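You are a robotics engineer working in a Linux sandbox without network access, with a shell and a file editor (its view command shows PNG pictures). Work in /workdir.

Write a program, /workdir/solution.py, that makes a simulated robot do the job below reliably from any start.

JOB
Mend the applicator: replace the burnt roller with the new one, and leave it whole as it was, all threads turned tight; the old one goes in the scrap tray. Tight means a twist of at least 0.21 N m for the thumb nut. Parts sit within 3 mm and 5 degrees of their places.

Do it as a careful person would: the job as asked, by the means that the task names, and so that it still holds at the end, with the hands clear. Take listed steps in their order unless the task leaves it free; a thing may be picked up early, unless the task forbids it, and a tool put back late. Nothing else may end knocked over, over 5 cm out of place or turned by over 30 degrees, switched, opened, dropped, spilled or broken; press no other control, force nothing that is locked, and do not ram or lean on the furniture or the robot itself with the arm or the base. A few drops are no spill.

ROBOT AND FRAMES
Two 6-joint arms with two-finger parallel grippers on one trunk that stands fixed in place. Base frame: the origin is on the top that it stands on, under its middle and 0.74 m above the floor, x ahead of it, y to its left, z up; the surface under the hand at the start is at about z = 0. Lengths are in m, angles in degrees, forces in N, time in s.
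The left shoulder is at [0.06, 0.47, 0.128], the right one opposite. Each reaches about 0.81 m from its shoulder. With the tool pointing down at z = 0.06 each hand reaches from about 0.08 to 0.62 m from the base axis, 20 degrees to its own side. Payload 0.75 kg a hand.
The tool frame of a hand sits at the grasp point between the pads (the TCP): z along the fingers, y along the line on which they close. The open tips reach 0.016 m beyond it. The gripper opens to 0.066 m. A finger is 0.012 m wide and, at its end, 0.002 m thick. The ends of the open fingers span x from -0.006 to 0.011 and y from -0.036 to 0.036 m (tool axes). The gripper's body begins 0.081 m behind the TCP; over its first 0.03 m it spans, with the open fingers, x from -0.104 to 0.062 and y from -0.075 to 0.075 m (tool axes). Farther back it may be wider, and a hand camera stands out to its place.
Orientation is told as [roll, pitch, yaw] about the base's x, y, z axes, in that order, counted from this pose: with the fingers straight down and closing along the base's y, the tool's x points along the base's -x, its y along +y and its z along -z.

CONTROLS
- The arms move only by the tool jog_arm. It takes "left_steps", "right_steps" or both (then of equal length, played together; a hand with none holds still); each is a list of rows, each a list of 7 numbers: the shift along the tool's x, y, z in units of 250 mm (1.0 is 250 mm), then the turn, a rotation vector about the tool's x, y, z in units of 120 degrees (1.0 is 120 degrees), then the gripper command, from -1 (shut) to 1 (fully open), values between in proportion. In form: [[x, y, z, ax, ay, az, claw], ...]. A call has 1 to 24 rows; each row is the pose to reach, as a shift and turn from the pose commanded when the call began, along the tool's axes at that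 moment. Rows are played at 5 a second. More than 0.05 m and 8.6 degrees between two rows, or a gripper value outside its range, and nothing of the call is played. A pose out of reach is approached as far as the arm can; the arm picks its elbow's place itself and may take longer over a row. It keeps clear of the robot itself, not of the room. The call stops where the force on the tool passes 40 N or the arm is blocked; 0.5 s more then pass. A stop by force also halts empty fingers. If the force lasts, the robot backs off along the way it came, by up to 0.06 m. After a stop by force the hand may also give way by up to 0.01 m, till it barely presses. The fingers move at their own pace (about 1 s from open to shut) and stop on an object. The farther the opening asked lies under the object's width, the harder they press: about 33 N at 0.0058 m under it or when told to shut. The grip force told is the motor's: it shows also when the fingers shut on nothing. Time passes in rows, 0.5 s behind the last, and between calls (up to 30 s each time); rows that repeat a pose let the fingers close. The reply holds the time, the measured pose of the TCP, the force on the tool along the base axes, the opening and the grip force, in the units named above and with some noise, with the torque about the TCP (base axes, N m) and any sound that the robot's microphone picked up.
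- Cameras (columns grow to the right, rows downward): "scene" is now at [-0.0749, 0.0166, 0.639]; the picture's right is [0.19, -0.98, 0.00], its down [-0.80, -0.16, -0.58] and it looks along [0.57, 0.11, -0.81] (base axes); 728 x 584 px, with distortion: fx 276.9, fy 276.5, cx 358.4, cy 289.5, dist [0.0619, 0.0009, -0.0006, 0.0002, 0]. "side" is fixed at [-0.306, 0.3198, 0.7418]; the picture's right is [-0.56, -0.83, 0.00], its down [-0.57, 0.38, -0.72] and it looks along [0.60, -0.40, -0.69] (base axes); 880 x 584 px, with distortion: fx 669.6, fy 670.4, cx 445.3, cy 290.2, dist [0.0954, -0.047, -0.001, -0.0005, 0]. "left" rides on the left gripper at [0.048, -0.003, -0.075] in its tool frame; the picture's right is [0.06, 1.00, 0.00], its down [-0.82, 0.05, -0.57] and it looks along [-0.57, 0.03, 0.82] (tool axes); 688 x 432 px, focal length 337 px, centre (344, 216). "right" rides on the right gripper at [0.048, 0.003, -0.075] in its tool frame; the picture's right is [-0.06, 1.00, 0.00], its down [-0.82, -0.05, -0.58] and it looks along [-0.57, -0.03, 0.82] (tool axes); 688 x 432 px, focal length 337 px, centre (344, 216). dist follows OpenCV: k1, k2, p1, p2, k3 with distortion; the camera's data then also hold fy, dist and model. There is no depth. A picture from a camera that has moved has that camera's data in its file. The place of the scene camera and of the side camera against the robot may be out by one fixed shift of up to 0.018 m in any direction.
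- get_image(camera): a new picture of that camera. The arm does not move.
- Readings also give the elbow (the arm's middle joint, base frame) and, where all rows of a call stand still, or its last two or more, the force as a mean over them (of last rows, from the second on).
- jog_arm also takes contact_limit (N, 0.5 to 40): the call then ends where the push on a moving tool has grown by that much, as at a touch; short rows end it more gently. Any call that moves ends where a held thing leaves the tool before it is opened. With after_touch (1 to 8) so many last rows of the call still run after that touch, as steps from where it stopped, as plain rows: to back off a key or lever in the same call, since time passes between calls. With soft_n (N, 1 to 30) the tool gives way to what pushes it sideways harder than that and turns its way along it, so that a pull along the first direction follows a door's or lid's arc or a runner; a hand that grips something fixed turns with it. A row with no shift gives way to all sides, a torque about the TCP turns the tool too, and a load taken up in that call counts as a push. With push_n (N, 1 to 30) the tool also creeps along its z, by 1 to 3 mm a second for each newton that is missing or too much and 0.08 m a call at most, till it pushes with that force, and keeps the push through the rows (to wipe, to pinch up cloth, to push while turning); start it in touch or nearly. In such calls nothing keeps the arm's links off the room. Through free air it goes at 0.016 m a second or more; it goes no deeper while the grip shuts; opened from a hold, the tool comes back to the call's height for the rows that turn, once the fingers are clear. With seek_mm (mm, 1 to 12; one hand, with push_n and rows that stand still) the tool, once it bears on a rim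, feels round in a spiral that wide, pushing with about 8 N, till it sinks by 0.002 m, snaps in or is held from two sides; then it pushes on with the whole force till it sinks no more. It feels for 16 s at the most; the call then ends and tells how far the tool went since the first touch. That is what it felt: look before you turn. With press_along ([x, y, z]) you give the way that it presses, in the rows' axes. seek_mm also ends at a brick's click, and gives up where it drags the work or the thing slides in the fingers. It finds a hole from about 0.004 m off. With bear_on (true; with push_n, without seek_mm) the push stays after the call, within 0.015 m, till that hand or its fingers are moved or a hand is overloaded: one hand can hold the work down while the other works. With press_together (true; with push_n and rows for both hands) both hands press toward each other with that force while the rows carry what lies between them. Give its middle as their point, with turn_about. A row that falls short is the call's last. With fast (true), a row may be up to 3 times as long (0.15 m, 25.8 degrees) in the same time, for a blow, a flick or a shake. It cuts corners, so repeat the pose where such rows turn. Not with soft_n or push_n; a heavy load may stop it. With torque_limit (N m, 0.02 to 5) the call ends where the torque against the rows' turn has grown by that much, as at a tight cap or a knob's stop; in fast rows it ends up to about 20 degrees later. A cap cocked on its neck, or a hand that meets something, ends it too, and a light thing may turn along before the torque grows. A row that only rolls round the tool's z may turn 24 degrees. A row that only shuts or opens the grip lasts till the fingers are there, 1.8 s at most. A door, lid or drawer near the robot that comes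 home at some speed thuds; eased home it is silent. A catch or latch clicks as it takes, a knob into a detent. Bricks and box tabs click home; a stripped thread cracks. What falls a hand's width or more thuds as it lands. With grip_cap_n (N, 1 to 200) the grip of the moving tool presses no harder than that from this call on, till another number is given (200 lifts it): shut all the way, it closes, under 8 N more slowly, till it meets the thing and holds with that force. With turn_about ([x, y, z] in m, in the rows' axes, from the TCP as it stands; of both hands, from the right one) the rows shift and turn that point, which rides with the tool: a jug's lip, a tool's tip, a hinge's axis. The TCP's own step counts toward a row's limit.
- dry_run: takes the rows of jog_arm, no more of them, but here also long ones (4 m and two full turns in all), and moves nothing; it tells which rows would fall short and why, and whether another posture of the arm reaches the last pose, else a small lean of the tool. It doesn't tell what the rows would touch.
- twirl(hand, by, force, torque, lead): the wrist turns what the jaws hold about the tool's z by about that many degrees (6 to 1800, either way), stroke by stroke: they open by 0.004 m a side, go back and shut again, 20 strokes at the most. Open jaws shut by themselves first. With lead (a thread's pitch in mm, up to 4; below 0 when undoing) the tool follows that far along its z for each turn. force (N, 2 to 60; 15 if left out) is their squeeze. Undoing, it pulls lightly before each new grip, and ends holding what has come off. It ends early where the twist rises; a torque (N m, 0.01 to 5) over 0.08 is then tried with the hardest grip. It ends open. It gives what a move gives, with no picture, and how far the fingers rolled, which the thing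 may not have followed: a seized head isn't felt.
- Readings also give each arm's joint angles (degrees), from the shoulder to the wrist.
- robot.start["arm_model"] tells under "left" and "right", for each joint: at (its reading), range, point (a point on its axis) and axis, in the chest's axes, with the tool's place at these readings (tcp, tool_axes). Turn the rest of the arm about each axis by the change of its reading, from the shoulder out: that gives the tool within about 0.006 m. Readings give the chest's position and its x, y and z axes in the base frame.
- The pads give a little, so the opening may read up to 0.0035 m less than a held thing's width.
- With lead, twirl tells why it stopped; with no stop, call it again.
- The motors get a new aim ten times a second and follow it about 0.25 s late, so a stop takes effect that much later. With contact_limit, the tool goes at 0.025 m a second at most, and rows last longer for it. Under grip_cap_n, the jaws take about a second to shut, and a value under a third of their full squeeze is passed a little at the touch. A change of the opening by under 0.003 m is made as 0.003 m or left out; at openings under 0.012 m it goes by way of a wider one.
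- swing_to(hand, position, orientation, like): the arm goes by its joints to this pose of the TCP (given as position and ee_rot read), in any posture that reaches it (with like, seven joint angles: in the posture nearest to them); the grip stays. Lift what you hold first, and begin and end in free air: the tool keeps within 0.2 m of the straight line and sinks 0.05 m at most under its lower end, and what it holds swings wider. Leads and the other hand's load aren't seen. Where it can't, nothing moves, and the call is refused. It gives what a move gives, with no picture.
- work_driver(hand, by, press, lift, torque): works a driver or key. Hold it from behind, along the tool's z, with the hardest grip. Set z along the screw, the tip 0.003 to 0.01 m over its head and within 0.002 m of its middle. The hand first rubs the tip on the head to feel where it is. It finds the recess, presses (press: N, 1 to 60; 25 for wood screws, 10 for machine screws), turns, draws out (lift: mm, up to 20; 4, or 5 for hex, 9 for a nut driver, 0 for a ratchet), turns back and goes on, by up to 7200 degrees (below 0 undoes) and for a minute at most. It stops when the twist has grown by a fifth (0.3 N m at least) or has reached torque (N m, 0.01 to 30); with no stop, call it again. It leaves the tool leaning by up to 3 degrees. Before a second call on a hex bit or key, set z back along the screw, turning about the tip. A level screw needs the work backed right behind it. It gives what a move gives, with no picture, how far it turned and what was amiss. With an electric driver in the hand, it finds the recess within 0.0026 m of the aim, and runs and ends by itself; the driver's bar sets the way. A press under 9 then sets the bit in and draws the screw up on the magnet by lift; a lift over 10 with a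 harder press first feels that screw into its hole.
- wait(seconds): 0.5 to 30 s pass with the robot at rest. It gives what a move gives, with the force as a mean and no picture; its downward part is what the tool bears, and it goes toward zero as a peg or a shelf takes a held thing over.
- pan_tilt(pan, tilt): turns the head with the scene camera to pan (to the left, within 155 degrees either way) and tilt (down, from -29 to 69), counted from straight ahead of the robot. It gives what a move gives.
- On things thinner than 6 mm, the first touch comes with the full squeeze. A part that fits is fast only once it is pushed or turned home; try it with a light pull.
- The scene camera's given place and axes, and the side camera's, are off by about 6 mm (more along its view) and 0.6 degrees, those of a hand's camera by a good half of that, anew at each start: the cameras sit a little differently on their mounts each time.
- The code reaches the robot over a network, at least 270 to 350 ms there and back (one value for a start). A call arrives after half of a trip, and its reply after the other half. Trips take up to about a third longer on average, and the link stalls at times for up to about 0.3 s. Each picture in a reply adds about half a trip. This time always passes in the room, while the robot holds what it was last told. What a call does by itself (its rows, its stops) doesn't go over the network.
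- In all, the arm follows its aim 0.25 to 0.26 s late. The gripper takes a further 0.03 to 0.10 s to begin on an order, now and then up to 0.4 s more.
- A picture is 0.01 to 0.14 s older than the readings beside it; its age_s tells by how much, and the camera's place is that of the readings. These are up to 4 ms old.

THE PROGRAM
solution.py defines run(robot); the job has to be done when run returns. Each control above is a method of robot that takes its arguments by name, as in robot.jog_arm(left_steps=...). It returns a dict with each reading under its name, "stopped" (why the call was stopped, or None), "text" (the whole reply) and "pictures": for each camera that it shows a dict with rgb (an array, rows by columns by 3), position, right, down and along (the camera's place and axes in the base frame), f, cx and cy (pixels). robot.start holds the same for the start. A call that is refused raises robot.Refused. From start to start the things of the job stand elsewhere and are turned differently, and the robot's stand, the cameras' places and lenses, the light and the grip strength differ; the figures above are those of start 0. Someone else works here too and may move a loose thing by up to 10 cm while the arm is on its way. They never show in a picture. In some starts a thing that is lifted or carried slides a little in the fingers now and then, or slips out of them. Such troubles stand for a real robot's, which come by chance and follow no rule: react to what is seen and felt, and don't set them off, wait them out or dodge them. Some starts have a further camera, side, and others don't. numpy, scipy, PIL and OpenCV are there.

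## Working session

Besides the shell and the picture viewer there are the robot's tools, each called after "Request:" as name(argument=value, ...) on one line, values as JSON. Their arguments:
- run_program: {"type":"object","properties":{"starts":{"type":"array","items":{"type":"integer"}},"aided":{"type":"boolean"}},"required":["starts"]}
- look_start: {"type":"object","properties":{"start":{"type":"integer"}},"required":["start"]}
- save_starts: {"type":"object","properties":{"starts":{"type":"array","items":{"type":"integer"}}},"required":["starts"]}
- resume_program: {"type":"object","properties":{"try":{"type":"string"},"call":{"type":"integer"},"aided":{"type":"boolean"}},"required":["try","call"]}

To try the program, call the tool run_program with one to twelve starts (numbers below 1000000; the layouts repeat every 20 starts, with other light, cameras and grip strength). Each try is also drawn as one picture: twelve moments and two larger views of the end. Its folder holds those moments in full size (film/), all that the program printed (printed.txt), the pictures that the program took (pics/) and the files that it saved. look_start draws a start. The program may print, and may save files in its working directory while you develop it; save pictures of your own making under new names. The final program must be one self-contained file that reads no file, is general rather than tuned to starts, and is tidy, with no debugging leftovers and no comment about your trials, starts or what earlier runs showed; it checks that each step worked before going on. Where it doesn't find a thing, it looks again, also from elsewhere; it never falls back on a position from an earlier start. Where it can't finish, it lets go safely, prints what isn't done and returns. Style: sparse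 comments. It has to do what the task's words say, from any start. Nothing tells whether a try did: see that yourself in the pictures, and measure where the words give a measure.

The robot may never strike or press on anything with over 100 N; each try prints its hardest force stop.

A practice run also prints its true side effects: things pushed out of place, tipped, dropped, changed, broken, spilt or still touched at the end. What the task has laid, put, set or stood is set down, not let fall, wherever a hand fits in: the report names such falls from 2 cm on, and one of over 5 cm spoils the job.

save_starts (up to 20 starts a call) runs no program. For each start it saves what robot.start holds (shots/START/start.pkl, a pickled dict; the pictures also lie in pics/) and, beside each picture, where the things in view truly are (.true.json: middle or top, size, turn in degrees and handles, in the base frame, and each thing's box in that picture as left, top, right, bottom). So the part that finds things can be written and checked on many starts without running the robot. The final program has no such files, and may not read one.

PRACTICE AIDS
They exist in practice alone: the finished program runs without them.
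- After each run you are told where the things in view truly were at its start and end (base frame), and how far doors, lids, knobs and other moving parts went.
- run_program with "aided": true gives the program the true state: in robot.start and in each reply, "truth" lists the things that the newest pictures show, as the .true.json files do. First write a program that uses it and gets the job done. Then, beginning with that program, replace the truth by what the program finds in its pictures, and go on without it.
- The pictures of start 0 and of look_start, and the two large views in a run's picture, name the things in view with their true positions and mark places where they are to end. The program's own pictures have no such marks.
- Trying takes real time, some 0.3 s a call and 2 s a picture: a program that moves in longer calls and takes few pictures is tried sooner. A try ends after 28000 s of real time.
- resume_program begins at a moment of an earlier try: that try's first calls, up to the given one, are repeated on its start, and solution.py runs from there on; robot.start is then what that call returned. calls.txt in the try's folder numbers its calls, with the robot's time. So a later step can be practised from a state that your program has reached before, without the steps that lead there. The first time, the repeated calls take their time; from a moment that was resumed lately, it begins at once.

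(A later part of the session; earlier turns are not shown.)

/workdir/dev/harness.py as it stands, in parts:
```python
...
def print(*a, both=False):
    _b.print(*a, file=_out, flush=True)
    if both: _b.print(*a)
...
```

```bash
cd /workdir && sed -n '/DROP #178/,$p' runs/021_start1000/detail.txt | cut -c1-200 | head -48; echo ------; sed -n '/DROP #145/,$p' runs/021_start1005/detail.txt | cut -c1-200 | head -50
```

```text
DROP #178 new roller at [331.0 -239.8 96.4 | yaw -148.9 lean 0.9]
!! #179 Trouble in follow: the new roller slipped from the fingers
Setback: the new roller slipped from the fingers.
== #179 t=371 recover 
   #181 right to [331.7 -240.7 148.7 | yaw -149.0 lean 0.8] miss [ 1.5 -0.5  2.  -0.  -0.3 -0.2] F [2.7, 1.2, -7.1] w 45.4
== #181 t=375 search new roller
== #181 t=375 look_for new roller
   #183 right to [315.8 -253.3 190.0 | yaw -139.7 lean 0.0] miss [-0.5 -3.1  1.2 -0.1 -0.3 -0.2] F [0.7, 2.0, -6.2] w 65.9
  #184 find new roller q 0.44 n 83 x [ 0.1  0.5  0.1  0.  -0.   6.2] [209.7 -128.5 47.1 | yaw 6.1 lean 90.0] [ 236. -126.   47.] true [0.318, -0.281] z [-0.003, 0.039] yaw 161.0 tilt 90
== #184 t=379 look_for new roller
   #186 right to [226.4 -143.5 100.0 | yaw -117.0 lean 0.0] miss [-1.6 -0.5 -2.2 -0.1  0.  -0. ] F [0.7, 0.0, 5.6] w 65.9
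  #187 find new roller q 0.38 n 103 x [-2.1  0.2  3.4  8.2  1.7 -4.5] [254.2 -111.9 53.5 | yaw 99.1 lean 98.6] [ 256. -138.   50.] true [0.318, -0.281] z [-0.003, 0.039] yaw 161.0 tilt 90
== #187 t=386 park new roller
  plan new roller ('right', 'tilt 50', '[256.9 -150.8 51.6 | yaw 93.1 lean 48.6]', '[290.0 -243.9 38.8 | yaw -90.0 lean 50.0]')
== #187 t=386 take right new roller
   #190 right to [262.4 -218.0 111.1 | yaw 93.1 lean 48.6] miss [ 0.   0.3  2.1  0.2 -0.6  0.7] F [10.8, 4.5, -3.0] w 65.9
!! #191 Trouble in spot: the new roller is not where it was
Setback: the new roller is not where it was.
== #191 t=397 recover 
   #192 right to [262.4 -217.8 163.2 | yaw 94.4 lean 48.7] miss [-0.3  0.1  0.8  0.1 -0.  -0. ] F [1.7, 1.8, -7.4] w 65.9
== #192 t=400 search new roller
== #192 t=400 look_for new roller
   #195 right to [245.8 -154.8 190.0 | yaw -120.5 lean 0.0] miss [ 0.8  0.7  0.7  0.4  0.2 -0.3] F [-5.4, -9.4, -5.6] w 65.9
  #196 find new roller q 0.37 n 110 x [ 0.5  2.1 -1.7  0.1 -0.1  0. ] [253.6 -40.5 27.3 | yaw 0.0 lean 0.1] [254. -40.  53.] true [0.318, -0.281] z [-0.003, 0.039] yaw 161.0 tilt 90
== #196 t=409 look_for new roller
   #198 right to [212.5 -131.7 100.0 | yaw -114.3 lean 0.0] miss [ 0.8 -0.4 -1.5 -0.1  0.   0.1] F [0.4, 0.3, 4.6] w 65.9
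  #199 find new roller q 0.52 n 137 x [ 0.7  1.8 -0.9 -0.  -7.8  1.3] [262.4 -9.9 26.5 | yaw 0.5 lean 98.0] [237. -11.  23.] true [0.318, -0.281] z [-0.003, 0.039] yaw 161.0 tilt 90
== #199 t=415 park new roller
  plan new roller None
  plan new roller None
  plan new roller None
  plan new roller None
  plan new roller None
  plan new roller None
  plan new roller None
  plan new roller None
  plan new roller None
  plan new roller None
  plan new roller None
  plan new roller None
!! #199 Trouble in park: no hand can move the new roller
Setback: no hand can move the new roller.
== #199 t=415 recover 
   #200 right to [213.3 -132.1 148.5 | yaw -114.2 lean 0.1] miss [ 0.4  0.7  0.4 -0.2 -0.2  0.1] F [1.2, 2.2, -7.1] w 65.9
== #200 t=421 park new roller
  plan new roller None
  plan new roller None
  plan new roller None
------
DROP #145 new roller at [260.3 3.4 120.5 | yaw 104.9 lean 9.3]
!! #146 Trouble in follow: the new roller slipped from the fingers
Setback: the new roller slipped from the fingers.
== #146 t=302 recover 
   #148 left to [260.7 4.2 170.0 | yaw 104.9 lean 9.2] miss [ 0.3  0.1  0.2 -0.1 -0.1  0.4] F [-0.4, 0.2, -8.1] w 44.8
== #148 t=306 search new roller
== #148 t=306 look_for new roller
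   #150 left to [253.3 22.6 190.0 | yaw 113.4 lean 0.0] miss [-0.7  0.2  0.1 -0.2  0.2  0.1] F [-8.6, 17.7, -7.4] w 65.8
  #151 find new roller q 0.50 n 41 x [ 1.   0.2  0.8 -0.   0.   8.4] [333.9 57.5 47.8 | yaw -91.8 lean 90.0] [335.  83.  48.] true [0.194, 0.012] z [-0.007, 0.043] yaw 45.0 tilt 90
== #151 t=310 look_for new roller
   #153 left to [346.2 67.2 100.0 | yaw 125.4 lean 0.0] miss [-0.3 -0.1  0.8 -0.1  0.  -0. ] F [2.1, -2.9, 5.3] w 65.8
  #154 find new roller q 0.56 n 110 x [-1.5  7.5  8.8 21.5  4.3 -2.1] [333.9 116.2 66.4 | yaw 100.1 lean 112.0] [337.  92.  57.] true [0.194, 0.012] z [-0.007, 0.043] yaw 45.0 tilt 90
== #154 t=317 park new roller
  plan new roller ('left', 'tilt 40', '[336.5 97.6 67.2 | yaw 98.5 lean 28.1]', '[202.0 307.6 34.9 | yaw -105.0 lean 40.0]')
== #154 t=317 take left new roller
   #156 left to [331.8 139.7 146.7 | yaw 98.5 lean 28.1] miss [ 1.   0.4  2.3  0.1 -0.3  0.2] F [9.2, -8.1, 0.0] w 65.8
  #157 spot new roller q 0.44 n 68 x [ 2.2  3.8 -2.   0.1  0.  -1. ] [336.6 120.1 64.4 | yaw 99.1 lean 112.1] [-0.47  0.01 -0.02] true [0.194, 0.012] z [-0.007, 0.043] yaw 45.0 tilt 90
   #158 left to [336.5 127.1 113.9 | yaw 97.4 lean 27.9] miss [ 0.7  0.6  0.5  0.1 -0.1 -0. ] F [3.1, -0.3, 5.7] w 65.8
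  #159 spot new roller q 0.40 n 100 x [ 9.5 -1.5  0.9  0.2  0.   3. ] [344.8 118.4 65.4 | yaw 102.1 lean 112.3] [-0.62 -0.02 -0.04] true [0.194, 0.012] z [-0.007, 0.043] yaw 45.0 tilt 90
   #161 left to [348.1 99.9 101.2 | yaw 100.5 lean 27.7] miss [-0.2 -0.8 -0.1 -0.2 -0.1 -0.2] F [-9.0, 9.9, -0.7] w 55.7
   #162 left to [348.1 99.9 78.2 | yaw 100.5 lean 27.7] miss [ 0.2 -0.6 -0.1  0.1  0.1 -0.1] F [1.7, -2.1, 5.4] w 55.7
   #163 left to [348.1 99.9 66.2 | yaw 100.5 lean 27.7] miss [ 0.  -1.8  2.2 -0.4  0.2  0.1] F [1.1, -1.8, 7.9] w 55.7
   #164 left grip w 0.0 F 26.1 at [341.9 90.4 71.1 | yaw 100.5 lean 28.8]
!! #164 Trouble in take: the fingers missed the new roller
Setback: the fingers missed the new roller.
== #164 t=335 recover 
   #166 left to [341.5 90.8 121.1 | yaw 100.6 lean 28.6] miss [ 0.6  0.4  1.4  0.  -0.2  0.2] F [0.2, 0.5, -7.4] w 44.8
== #166 t=339 search new roller
== #166 t=339 look_for new roller
   #168 left to [336.7 110.5 190.0 | yaw 127.6 lean 0.0] miss [ 0.2 -0.7 -0.5 -0.2  0.1 -0.1] F [-10.2, 12.9, -6.1] w 65.8
  #169 sight left q 0.56 n 494 x [0.2 0.3 0.4 0.2 0.1 0.1] [330.2 60.8 0.4 | yaw -0.6 lean 0.2] [-0.   0.4  0.4  0.1  0.1  0.1]
  #169 on_pins new roller: none
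  #169 find new roller q 0.61 n 135 x [ 0.1 -2.  -0.5  0.   2.   0. ] [243.9 69.8 48.1 | yaw 179.5 lean 92.5] [270.  70.  47.] true [0.194, 0.012] z [-0.007, 0.043] yaw 45.0 tilt 90
== #169 t=344 look_for new roller
   #171 left to [260.6 87.3 100.0 | yaw 117.7 lean 0.0] miss [ 0.6  0.7 -1.5  0.   0.2  0.1] F [9.1, -14.5, 0.1] w 65.8
  #172 find new roller q 0.50 n 159 x [  2.4  -2.4  -0.8   0.1 -10.   -1.2] [341.8 84.0 36.6 | yaw -0.2 lean 100.1] [316.  85.  32.] true [0.194, 0.012] z [-0.007, 0.043] yaw 45.0 tilt 90
== #172 t=351 park new roller
  plan new roller None
  plan new roller None
  plan new roller None
  plan new roller None
  plan new roller None
  plan new roller None
  plan new roller None
  plan new roller None
  plan new roller None
  plan new roller None
  plan new roller None
  plan new roller None
!! #172 Trouble in park: no hand can move the new roller
```

```bash
cd /workdir/dev && python - <<'E'
import cv2,numpy as np
fs=['021_start1000/v184.jpg','021_start1005/v151.jpg','021_start1004/v%s.jpg','021_start1006/v%s.jpg']
import glob
print(sorted(glob.glob('../runs/021_start1004/v2*.jpg')))
ims=[cv2.imread('../runs/'+f) for f in fs[:2]]
cv2.imwrite('m.png',cv2.resize(np.hstack(ims),None,fx=.8,fy=.8,interpolation=cv2.INTER_AREA))
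E
cd ..; sed -n '/DROP #197/,$p' runs/021_start1004/detail.txt | cut -c1-200 | head -24;  sed -n '/DROP #79/,$p' runs/021_start1006/detail.txt | cut -c1-200 | grep "find" | grep -v none; for s in 1 2 7; do grep -A14 "^DROP" runs/021_start100$s/detail.txt | grep "DROP\|find\|on_pins" | cut -c1-200 | head -12; done
```

```text
['../runs/021_start1004/v203.jpg', '../runs/021_start1004/v208.jpg', '../runs/021_start1004/v211.jpg']
DROP #197 new roller at [356.8 -100.1 172.7 | yaw -127.2 lean 9.4]
!! #198 Trouble in follow: the new roller slipped from the fingers
Setback: the new roller slipped from the fingers.
== #198 t=417 recover 
   #200 right to [356.6 -99.4 223.3 | yaw -126.7 lean 9.3] miss [-0.2 -0.1 -0.6 -0.1  0.1  0.1] F [-9.6, -11.1, -6.5] w 44.5
== #200 t=421 search new roller
== #200 t=421 look_for new roller
   #202 right to [343.4 -114.7 190.0 | yaw -128.6 lean 0.0] miss [-0.3 -0.7 -1.   0.  -0.1  0.1] F [2.0, 0.6, 3.6] w 65.5
  #203 find new roller q 0.48 n 107 x [ 0.4  0.7  0.1 -0.4  0.1 -3.2] [481.5 -259.2 18.3 | yaw -103.2 lean 90.4] [ 487. -234.   18.] true 
== #203 t=424 look_for new roller
   #205 right to [452.5 -253.3 100.0 | yaw -151.1 lean 0.0] miss [ 0.6  0.   0.9 -0.1  0.3  0. ] F [1.5, 1.4, 5.3] w 65.5
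  #206 find new roller: none
   #207 right to [149.9 -280.1 260.0 | yaw -135.0 lean 0.0] miss [ 0.2  1.6 -1.4 -0.  -0.  -0.1] F [5.1, 7.3, 3.7] w 65.5
  #208 find new roller q 0.72 n 68 x [ 0.1 -0.9  0.1  0.   0.1 -0.6] [-171.8 -136.6 18.1 | yaw 179.5 lean 90.1] [-146. -137.   18.] true 
== #208 t=438 look_for new roller
   #210 right to [-135.3 -153.9 190.0 | yaw -58.3 lean 0.0] miss [-1.   0.1  0.4  0.4  0.2  0.2] F [6.2, -8.7, -2.7] w 65.5
  #211 find new roller q 0.76 n 89 x [-1.3 -1.1 -0.4 -0.1 -0.1 -2.7] [76.6 -69.9 17.7 | yaw -42.7 lean 90.1] [ 58. -52.  18.] true 
== #211 t=451 look_for new roller
!! #212 Trouble in travel: the right hand has no free way
Setback: the right hand has no free way.
== #212 t=454 recover 
   #213 right to [-136.2 -153.8 240.4 | yaw -58.2 lean 0.4] miss [ 0.4  0.3 -2.6 -0.3 -0.1  0.1] F [5.5, -8.3, -7.5] w 65.5
== #213 t=457 park new roller
  plan new roller ('right', 'tilt 50', '[66.9 -61.0 21.5 | yaw 137.3 lean 39.9]', '[258.1 -183.4 38.8 | yaw -120.0 lean 50.0]')
  #88 find thumb nut q 0.61 n 41 x [ 4.9  7.6  0.9  0.  -0.   1.5] [-42.4 409.5 6.6 | yaw 81.5 lean 42.0] [-41. 416.  14.] true [0.642, 1.536] z [-0.741, -0.706] yaw 105.0 tilt 90
  #112 find thumb nut q 0.44 n 70 x [ 0.8 -0.1  0.6  0.1 -4.1 -1. ] [330.7 -110.9 23.6 | yaw 0.8 lean 94.2] [ 321. -111.   23.] true 
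  #133 find thumb nut q 0.46 n 52 x [-0.5 -1.3  0.3  0.  -0.1  0.2] [331.3 -100.6 15.3 | yaw 0.2 lean 90.1] [ 321. -101.   15.] true 
  #155 find thumb nut q 0.81 n 30 x [-0.9 -0.7  0.   0.   0.   1.8] [313.4 -18.5 12.8 | yaw -58.2 lean 42.1] [317. -24.  20.] true 
  #171 find thumb nut q 0.49 n 49 x [-0.8 -2.8 -0.6 -0.  -0.   0. ] [275.7 -23.2 81.2 | yaw 100.0 lean 42.0] [275. -17.  89.] true 
  #177 find thumb nut q 0.65 n 52 x [ -1.8  -2.3  -3.2   0.3 -14.7   4.8] [-119.2 408.7 2.3 | yaw 53.6 lean 36.4] [-118.  414.   10.] true [0.642, 1.536] z [-0.741, -0.706] yaw 105.0 tilt 90
  #180 find thumb nut q 0.49 n 74 x [ 0.5 -1.6  0.1 -0.1 -0.  -9.3] [-89.6 411.2 15.1 | yaw -89.3 lean 90.1] [-90. 421.  15.] true [0.642, 1.536] z [-0.741, -0.706] yaw 105.0 tilt 90
  #183 find thumb nut q 0.51 n 101 x [-0.9 -0.4 -0.9 -0.5 -0.  -9.6] [-83.9 411.1 14.2 | yaw -89.6 lean 90.5] [-84. 421.  14.] true [0.642, 1.536] z [-0.741, -0.706] yaw 105.0 tilt 90
DROP #79 thumb nut at [284.7 -90.4 144.8 | yaw -91.7 lean 0.6]
  #85 on_pins thumb nut q 0.68 n 87 x [ 0.1 -0.1  7.1 -0.  -0.   0. ] [283.5 -94.1 106.6 | yaw -1.7 lean 0.1] [-1.58 -0.08 -0.18] true [0.28, -0.086] z [0.107, 0.127] yaw 14.0 tilt 0
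  #88 on_pins thumb nut q 0.66 n 101 x [-0.2  0.   7.6  0.  -0.  -0. ] [283.4 -94.0 106.5 | yaw -1.4 lean 0.2] [-2.02 -0.04 -0.13] true [0.28, -0.086] z [0.107, 0.127] yaw 14.0 tilt 0
DROP #132 bridge at [284.7 -68.0 149.0 | yaw -91.6 lean 0.4]
  #138 on_pins bridge q 0.81 n 155 x [-0.   0.2 -0.4 -0.1 -0.1 -0. ] [283.9 -83.2 87.3 | yaw -1.6 lean 0.2] [-0.36  0.18  0.58] true [0.28, -0.075] z [0.087, 0.099] yaw -90.0 tilt 0
DROP #79 thumb nut at [284.7 -90.4 144.8 | yaw -91.7 lean 0.6]
DROP #132 bridge at [284.7 -68.0 149.0 | yaw -91.6 lean 0.4]
DROP #200 bridge at [200.1 -306.1 77.1 | yaw -150.4 lean 0.4]
  #206 find bridge q 0.73 n 111 x [-0.3  0.7 -2.3 -0.   0.  -5.5] [201.8 -299.1 -2.3 | yaw -50.5 lean 0.0] [ 202. -299.    4.] true [0.197, -0.298] z [0.0, 0.012] yaw -141.0 tilt 0
  #209 find bridge q 0.78 n 158 x [ 0.2  1.9 -1.3 -0.   0.  -5.5] [201.6 -299.3 -1.3 | yaw -50.5 lean 0.0] [ 202. -299.    5.] true [0.197, -0.298] z [0.0, 0.012] yaw -141.0 tilt 0
DROP #254 thumb nut at [201.2 -133.3 104.5 | yaw -101.1 lean 0.2]
  #260 find thumb nut q 0.87 n 47 x [ 0.2  0.5  0.8 -0.  -0.  -0. ] [181.9 -169.6 0.8 | yaw -0.0 lean 0.0] [ 182. -170.   11.] true [0.178, -0.167] z [0.0, 0.02] yaw 140.0 tilt 0
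  #263 find thumb nut q 0.70 n 78 x [ 0.2  0.4 -1.2  0.1 -0.   0. ] [181.8 -169.5 -1.2 | yaw 0.0 lean 0.1] [ 182. -170.    9.] true [0.178, -0.167] z [0.0, 0.02] yaw 140.0 tilt 0
DROP #200 bridge at [200.1 -306.1 77.1 | yaw -150.4 lean 0.4]
DROP #254 thumb nut at [201.2 -133.3 104.5 | yaw -101.1 lean 0.2]
DROP #77 thumb nut at [226.8 -33.1 143.1 | yaw -88.3 lean 0.5]
  #83 on_pins thumb nut q 0.70 n 86 x [ 0.  -0.1  6.5  0.  -0.  -0. ] [226.3 -33.5 105.5 | yaw 1.5 lean 0.3] [-1.48 -0.06 -0.15] true [0.23, -0.036] z [0.107, 0.127] yaw 18.0 tilt 0
  #86 on_pins thumb nut q 0.69 n 100 x [-0.2  0.2  7.1  0.  -0.1 -0. ] [226.0 -33.3 106.5 | yaw 1.5 lean 0.2] [-1.81 -0.04 -0.17] true [0.23, -0.036] z [0.107, 0.127] yaw 18.0 tilt 0
DROP #237 bridge at [284.5 -191.8 119.9 | yaw -105.8 lean 0.1]
  #243 find bridge q 0.68 n 104 x [ 0.3  0.2 -0.1 -0.  -0.  -1.8] [297.0 -231.3 -0.1 | yaw -16.8 lean 0.0] [ 297. -231.    6.] true [0.293, -0.23] z [0.0, 0.012] yaw -108.0 tilt 0
  #246 find bridge q 0.68 n 197 x [ 1.2 -1.1 -1.1  0.  -0.1 -1.5] [296.3 -230.1 -1.1 | yaw -16.5 lean 0.1] [ 296. -230.    5.] true [0.293, -0.23] z [0.0, 0.012] yaw -108.0 tilt 0
DROP #77 thumb nut at [226.8 -33.1 143.1 | yaw -88.3 lean 0.5]
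DROP #237 bridge at [284.5 -191.8 119.9 | yaw -105.8 lean 0.1]
```

View /workdir/dev/m.png

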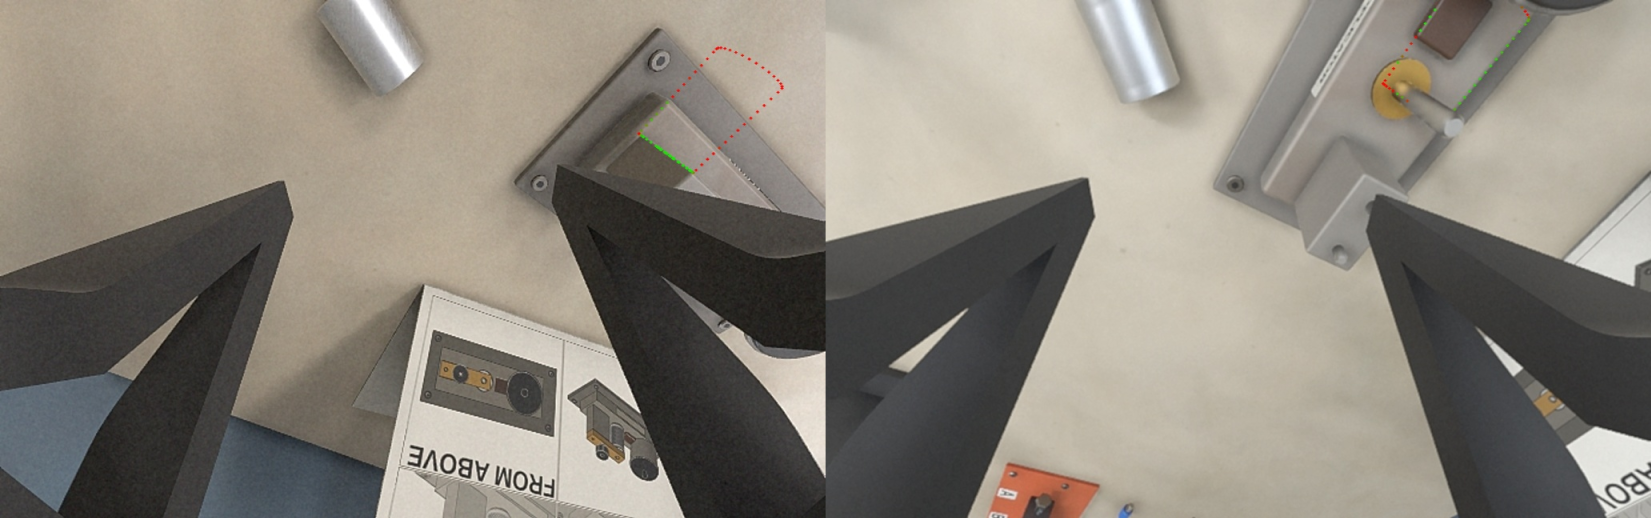

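```bash
cd /workdir; wc -l src/*.py; cat src/a_geom.py src/b_shapes.py src/c_models.py
```

```text
  100 src/a_geom.py
  117 src/b_shapes.py
   49 src/c_models.py
  245 src/d_vision.py
  277 src/e_arm.py
  194 src/f_world.py
  354 src/g_hands.py
  258 src/h_job.py
 1594 total
"""Replace the burnt roller of the glue applicator.

The head camera finds things roughly. The hand cameras fit outline models to the applicator and its parts,
which also calibrates each arm. Shapes are given in mm, poses in m, angles in degrees.
"""
from contextlib import suppress
from itertools import islice, product

import cv2
import numpy as np
from numpy.linalg import inv, norm
from scipy.spatial.transform import Rotation

MM = 1e-3
UP = np.array([0., 0., 1.])
FINGERS_DOWN = np.diag([-1., 1., -1.])


class Trouble(Exception):
    """A step that did not work."""


# ---------------------------------------------------------------- poses

def pose(R=None, p=(0, 0, 0)):
    T = np.eye(4)
    if R is not None:
        T[:3, :3] = R
    T[:3, 3] = p
    return T


def turn(vector):
    return Rotation.from_rotvec(vector, degrees=True).as_matrix()


def turn_of(R):
    return Rotation.from_matrix(R[:3, :3]).as_rotvec(degrees=True)


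def apply(T, points):
    return np.asarray(points) @ T[:3, :3].T + T[:3, 3]


def unit(v):
    return v / np.maximum(norm(v, axis=-1, keepdims=True), 1e-12)


def standing(x, y, z=0., yaw=0.):
    return pose(turn(UP * yaw), (x, y, z))


def facing(x, y, z, yaw):
    """A tool with the fingers down and its camera looking toward yaw."""
    return standing(x, y, z, yaw) @ pose(FINGERS_DOWN)


def raised(T, height):
    return pose(None, UP * height) @ T


def yaw_of(T):
    return np.degrees(np.arctan2(T[1, 0], T[0, 0]))


def levelled(T, z=0.):
    return standing(*T[:2, 3], z, yaw_of(T))


def lean_of(T):
    return np.degrees(np.arccos(np.clip(T[2, 2], -1, 1)))


def tilt_of(tool):
    return lean_of(tool @ pose(FINGERS_DOWN))


def wrap(angle, period=360):
    return (angle + period / 2) % period - period / 2


def gap(A, B):
    """Shift (mm) and turn that lead from pose A to pose B, in the outer frame."""
    return np.r_[(B[:3, 3] - A[:3, 3]) / MM, turn_of(B[:3, :3] @ A[:3, :3].T)]


def between(A, B, share):
    d = gap(A, B) * share
    return pose(turn(d[3:]) @ A[:3, :3], A[:3, 3] + d[:3] * MM)


def nudge(x, pivot):
    R = turn(x[3:])
    return pose(R, x[:3] * MM + pivot - R @ pivot)


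def squared_up(columns):
    u, _, vt = np.linalg.svd(np.column_stack(columns))
    return u @ vt


# ---------------------------------------------------------------- shapes

def segment(p, q, step):
    n = int(max(2, norm(q - p) / step))
    return p + (np.arange(n) + 0.5)[:, None] / n * (q - p), np.tile(unit(q - p), (n, 1))


class Lines:
    def __init__(self, *corners):
        self.corners = np.array(corners, float) * MM

    def edges(self, eye, step):
        return [segment(p, q, step) for p, q in zip(self.corners, self.corners[1:])]

    def hides(self, points, eye):
        return np.zeros(len(points), bool)

    def distance(self, points):
        return np.ones(len(points))


class Ring(Lines):
    """A circle drawn on a level face that looks up (facing 1) or down (facing -1)."""

    def __init__(self, x, y, z, r, facing=1):
        self.middle, self.r, self.facing = np.array([x, y, z]) * MM, r * MM, facing

    def edges(self, eye, step):
        if (eye[2] - self.middle[2]) * self.facing < 0:
            return []
        a = np.linspace(0, 2 * np.pi, int(max(10, 2 * np.pi * self.r / step)), endpoint=False)
        out = np.column_stack([np.cos(a), np.sin(a), 0 * a])
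        return [(self.middle + self.r * out, np.cross(UP, out))]


class Box:
    def __init__(self, x, y, z, drawn=True):
        self.lo, self.hi = np.array([x, y, z], float).T * MM
        self.drawn = drawn

    def edges(self, eye, step):
        ends, facing = np.array([self.lo, self.hi]), np.array([eye < self.lo, eye > self.hi])
        found = []
        for a, b in ((0, 1), (1, 2), (2, 0)) if self.drawn else ():
            for i, j in ((0, 0), (0, 1), (1, 0), (1, 1)):
                if facing[i, a] or facing[j, b]:
                    line = ends.copy()
                    line[:, a], line[:, b] = ends[i, a], ends[j, b]
                    found.append(segment(*line, step))
        return found

    def hides(self, points, eye):
        d = eye - points + 1e-12
        a, b = (self.lo + 2e-4 - points) / d, (self.hi - 2e-4 - points) / d
        near, far = np.minimum(a, b).max(1), np.maximum(a, b).min(1)
        return (near < far) & (far > 0) & (near < 1)

    def distance(self, points):
        d = np.maximum(self.lo - points, points - self.hi)
        return norm(np.maximum(d, 0), axis=1) + np.minimum(d.max(1), 0)


class Cylinder:
    def __init__(self, x, y, z, r, drawn=True):
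        self.xy, self.z, self.r = np.array([x, y]) * MM, np.array(z) * MM, r * MM
        self.rims = [Ring(x, y, level, r, facing=0) for level in z]
        self.drawn = drawn

    def edges(self, eye, step):
        if not self.drawn:
            return []
        found = [edge for rim in self.rims for edge in rim.edges(eye, step)]
        d = eye[:2] - self.xy
        if norm(d) > 1.05 * self.r:
            for a in np.arctan2(d[1], d[0]) + np.array([-1, 1]) * np.arccos(self.r / norm(d)):
                xy = self.xy + self.r * np.array([np.cos(a), np.sin(a)])
                found.append(segment(np.r_[xy, self.z[0]], np.r_[xy, self.z[1]], step))
        return found

    def hides(self, points, eye):
        d = eye - points + 1e-12
        a, b = (self.z[0] + 1e-4 - points[:, 2]) / d[:, 2], (self.z[1] - 1e-4 - points[:, 2]) / d[:, 2]
        near, far = np.maximum(np.minimum(a, b), 0), np.minimum(np.maximum(a, b), 1)
        o, d = points[:, :2] - self.xy, d[:, :2]
        t = np.clip(-(o * d).sum(1) / (d * d).sum(1), near, far)
        return (near < far) & (norm(o + t[:, None] * d, axis=1) < self.r - 1e-4)

    def distance(self, points):
        d = np.column_stack([norm(points[:, :2] - self.xy, axis=1) - self.r,
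                             np.maximum(self.z[0] - points[:, 2], points[:, 2] - self.z[1])])
        return norm(np.maximum(d, 0), axis=1) + np.minimum(d.max(1), 0)



class Placed:
    """A shape set somewhere in another frame."""

    def __init__(self, shape, T):
        self.shape, self.T, self.back = shape, T, inv(T)

    def edges(self, eye, step):
        return [(apply(self.T, p), d @ self.T[:3, :3].T) for p, d in self.shape.edges(apply(self.back, eye), step)]

    def hides(self, points, eye):
        return self.shape.hides(apply(self.back, points), apply(self.back, eye))

    def distance(self, points):
        return self.shape.distance(apply(self.back, points))


def placed(shapes, T):
    return [Placed(shape, T) for shape in shapes]


def distance(shapes, points):
    return np.min([shape.distance(points) for shape in shapes], axis=0)

# The applicator's frame: on the table under the roller's shaft, y toward the glue pot.
MACHINE = [
    Box((-60, 60), (-110.4, 149.4), (0, 7), drawn=False),
    Lines((-60, -110.4, 7), (60, -110.4, 7), (60, 149.4, 7), (-60, 149.4, 7), (-60, -110.4, 7)),
    Box((-35.6, 35.6), (-87.8, 121.3), (7, 29.6)),
    Box((-13.3, 13.3), (-84, -34.5), (30, 87)),
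    Box((-10.8, 10.8), (22.3, 49.4), (30, 38)),
    Cylinder(0, 84.2, (30, 74), 32.9),
    Cylinder(0, 84.2, (74, 76.5), 35.8, drawn=False), Ring(0, 84.2, 76.8, 36.1),
    Cylinder(0, 84.2, (77, 91.7), 5.7, drawn=False), Ring(0, 84.2, 91.7, 5.9),
    *[Ring(x, y, 10, r) for x in (-48, 48) for y in (-98.5, 138) for r in (2.7, 6)],
    Cylinder(0, 0, (34, 95), 5), Ring(0, 0, 98, 3.65), Ring(0, 0, 34, 12),
    Cylinder(0, -46, (87, 110), 3.7), Ring(0, -46, 113, 3),
    Cylinder(0, -74, (87, 94), 3), Ring(0, -74, 97, 2),
]
ROLLER = [Cylinder(0, 0, (0.8, 51.2), 18), Ring(0, 0, 52, 17.2), Ring(0, 0, 52, 6.2), Ring(0, 0, 51.25, 5.4),
          Ring(0, 0, 0, 6.2, -1)]
BRIDGE = [Box((-12.8, 12.8), (-49, 49), (0, 12)),
          *[Ring(0, y, z, r, facing) for y, r in ((35, 5.5), (-11, 4.6), (-39, 3.6)) for z, facing in ((12, 1), (0, -1))]]
NUT = [Cylinder(0, 0, (6, 20), 15), Cylinder(0, 0, (0, 6), 8.6), Ring(0, 0, 20, 4.25), Ring(0, 0, 0, 4.25, -1)]
TRAY = [Lines(*[(x * 64.5, y * 54.5, 30) for x, y in ((-1, -1), (1, -1), (1, 1), (-1, 1), (-1, -1))]),
        Lines(*[(x * 64.5, y * 54.5, 0) for x, y in ((-1, -1), (1, -1), (1, 1), (-1, 1), (-1, -1))]),
        *[Box((x - 1.5, x + 1.5), (-54.5, 54.5), (0, 30), drawn=False) for x in (-63, 63)],
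        *[Box((-64.5, 64.5), (y - 1.5, y + 1.5), (0, 30), drawn=False) for y in (-53, 53)],
        Box((-64.5, 64.5), (-54.5, 54.5), (0, 4), drawn=False)]
LEAFLET = [Lines((-210, 0, 0), (210, 0, 0), (210, 152, 265), (-210, 152, 265), (-210, 0, 0)),
           Placed(Box((-210, 210), (1, 90), (0, 305), drawn=False), pose(turn((-29.8, 0, 0))))]
STAND = [Cylinder(0, 0, (0, 45), 48), Cylinder(0, 0, (45, 100), 38),
         Placed(Cylinder(0, 0, (0, 450), 24), pose(turn((0, -18, 0)), (0, 0, 0.09))),
         Cylinder(60, 470, (0, 30), 115), Cylinder(60, -470, (0, 30), 115),
         Cylinder(60, 470, (0, 180), 65), Cylinder(60, -470, (0, 180), 65)]

# Outline of a finger as its hand camera sees it: tool x, distance outward from the pad, tool z.
FINGER = np.array([(14.05, 14.9, -15), (8.2, 1.85, 14.8), (8.2, 0.1, 14.8), (-1.5, 0.05, 14.8), (-19.8, 5.1, -35)])


def hand_points(width):
    """Points on the hand's surface in the tool's frame, and the room that each needs."""
    fingers = [(x, side * (width / 2 / MM + out), z) for side in (-1, 1)
               for z, back, front, thick in ((16, -1.5, 8.5, 2), (8, -4, 10, 5), (0, -7, 11, 8.5), (-15, -12, 14, 15),
                                             (-35, -20, 18, 22), (-60, -22, 22, 30))
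               for x in (back, front) for out in (0, thick)]
    rail = [(x, y, z) for x in (-30, 30) for y in range(-75, 76, 25) for z in (-81, -111)]
    camera = [(x, y, z) for x in (36, 62) for y in (-15, 15) for z in (-62, -100)]
    bracket = [(x, y, z) for x in (-55, -80, -104) for y in (-30, 30) for z in (-100, -145)]
    wrist = [(x, y, z) for x in (-35, 35) for y in (-35, 35) for z in (-150, -220)]
    points = np.array(fingers + rail + camera + bracket + wrist) * MM
    return points, np.interp(points[:, 2], [-0.06, 0], [0.008, 0.001])
```

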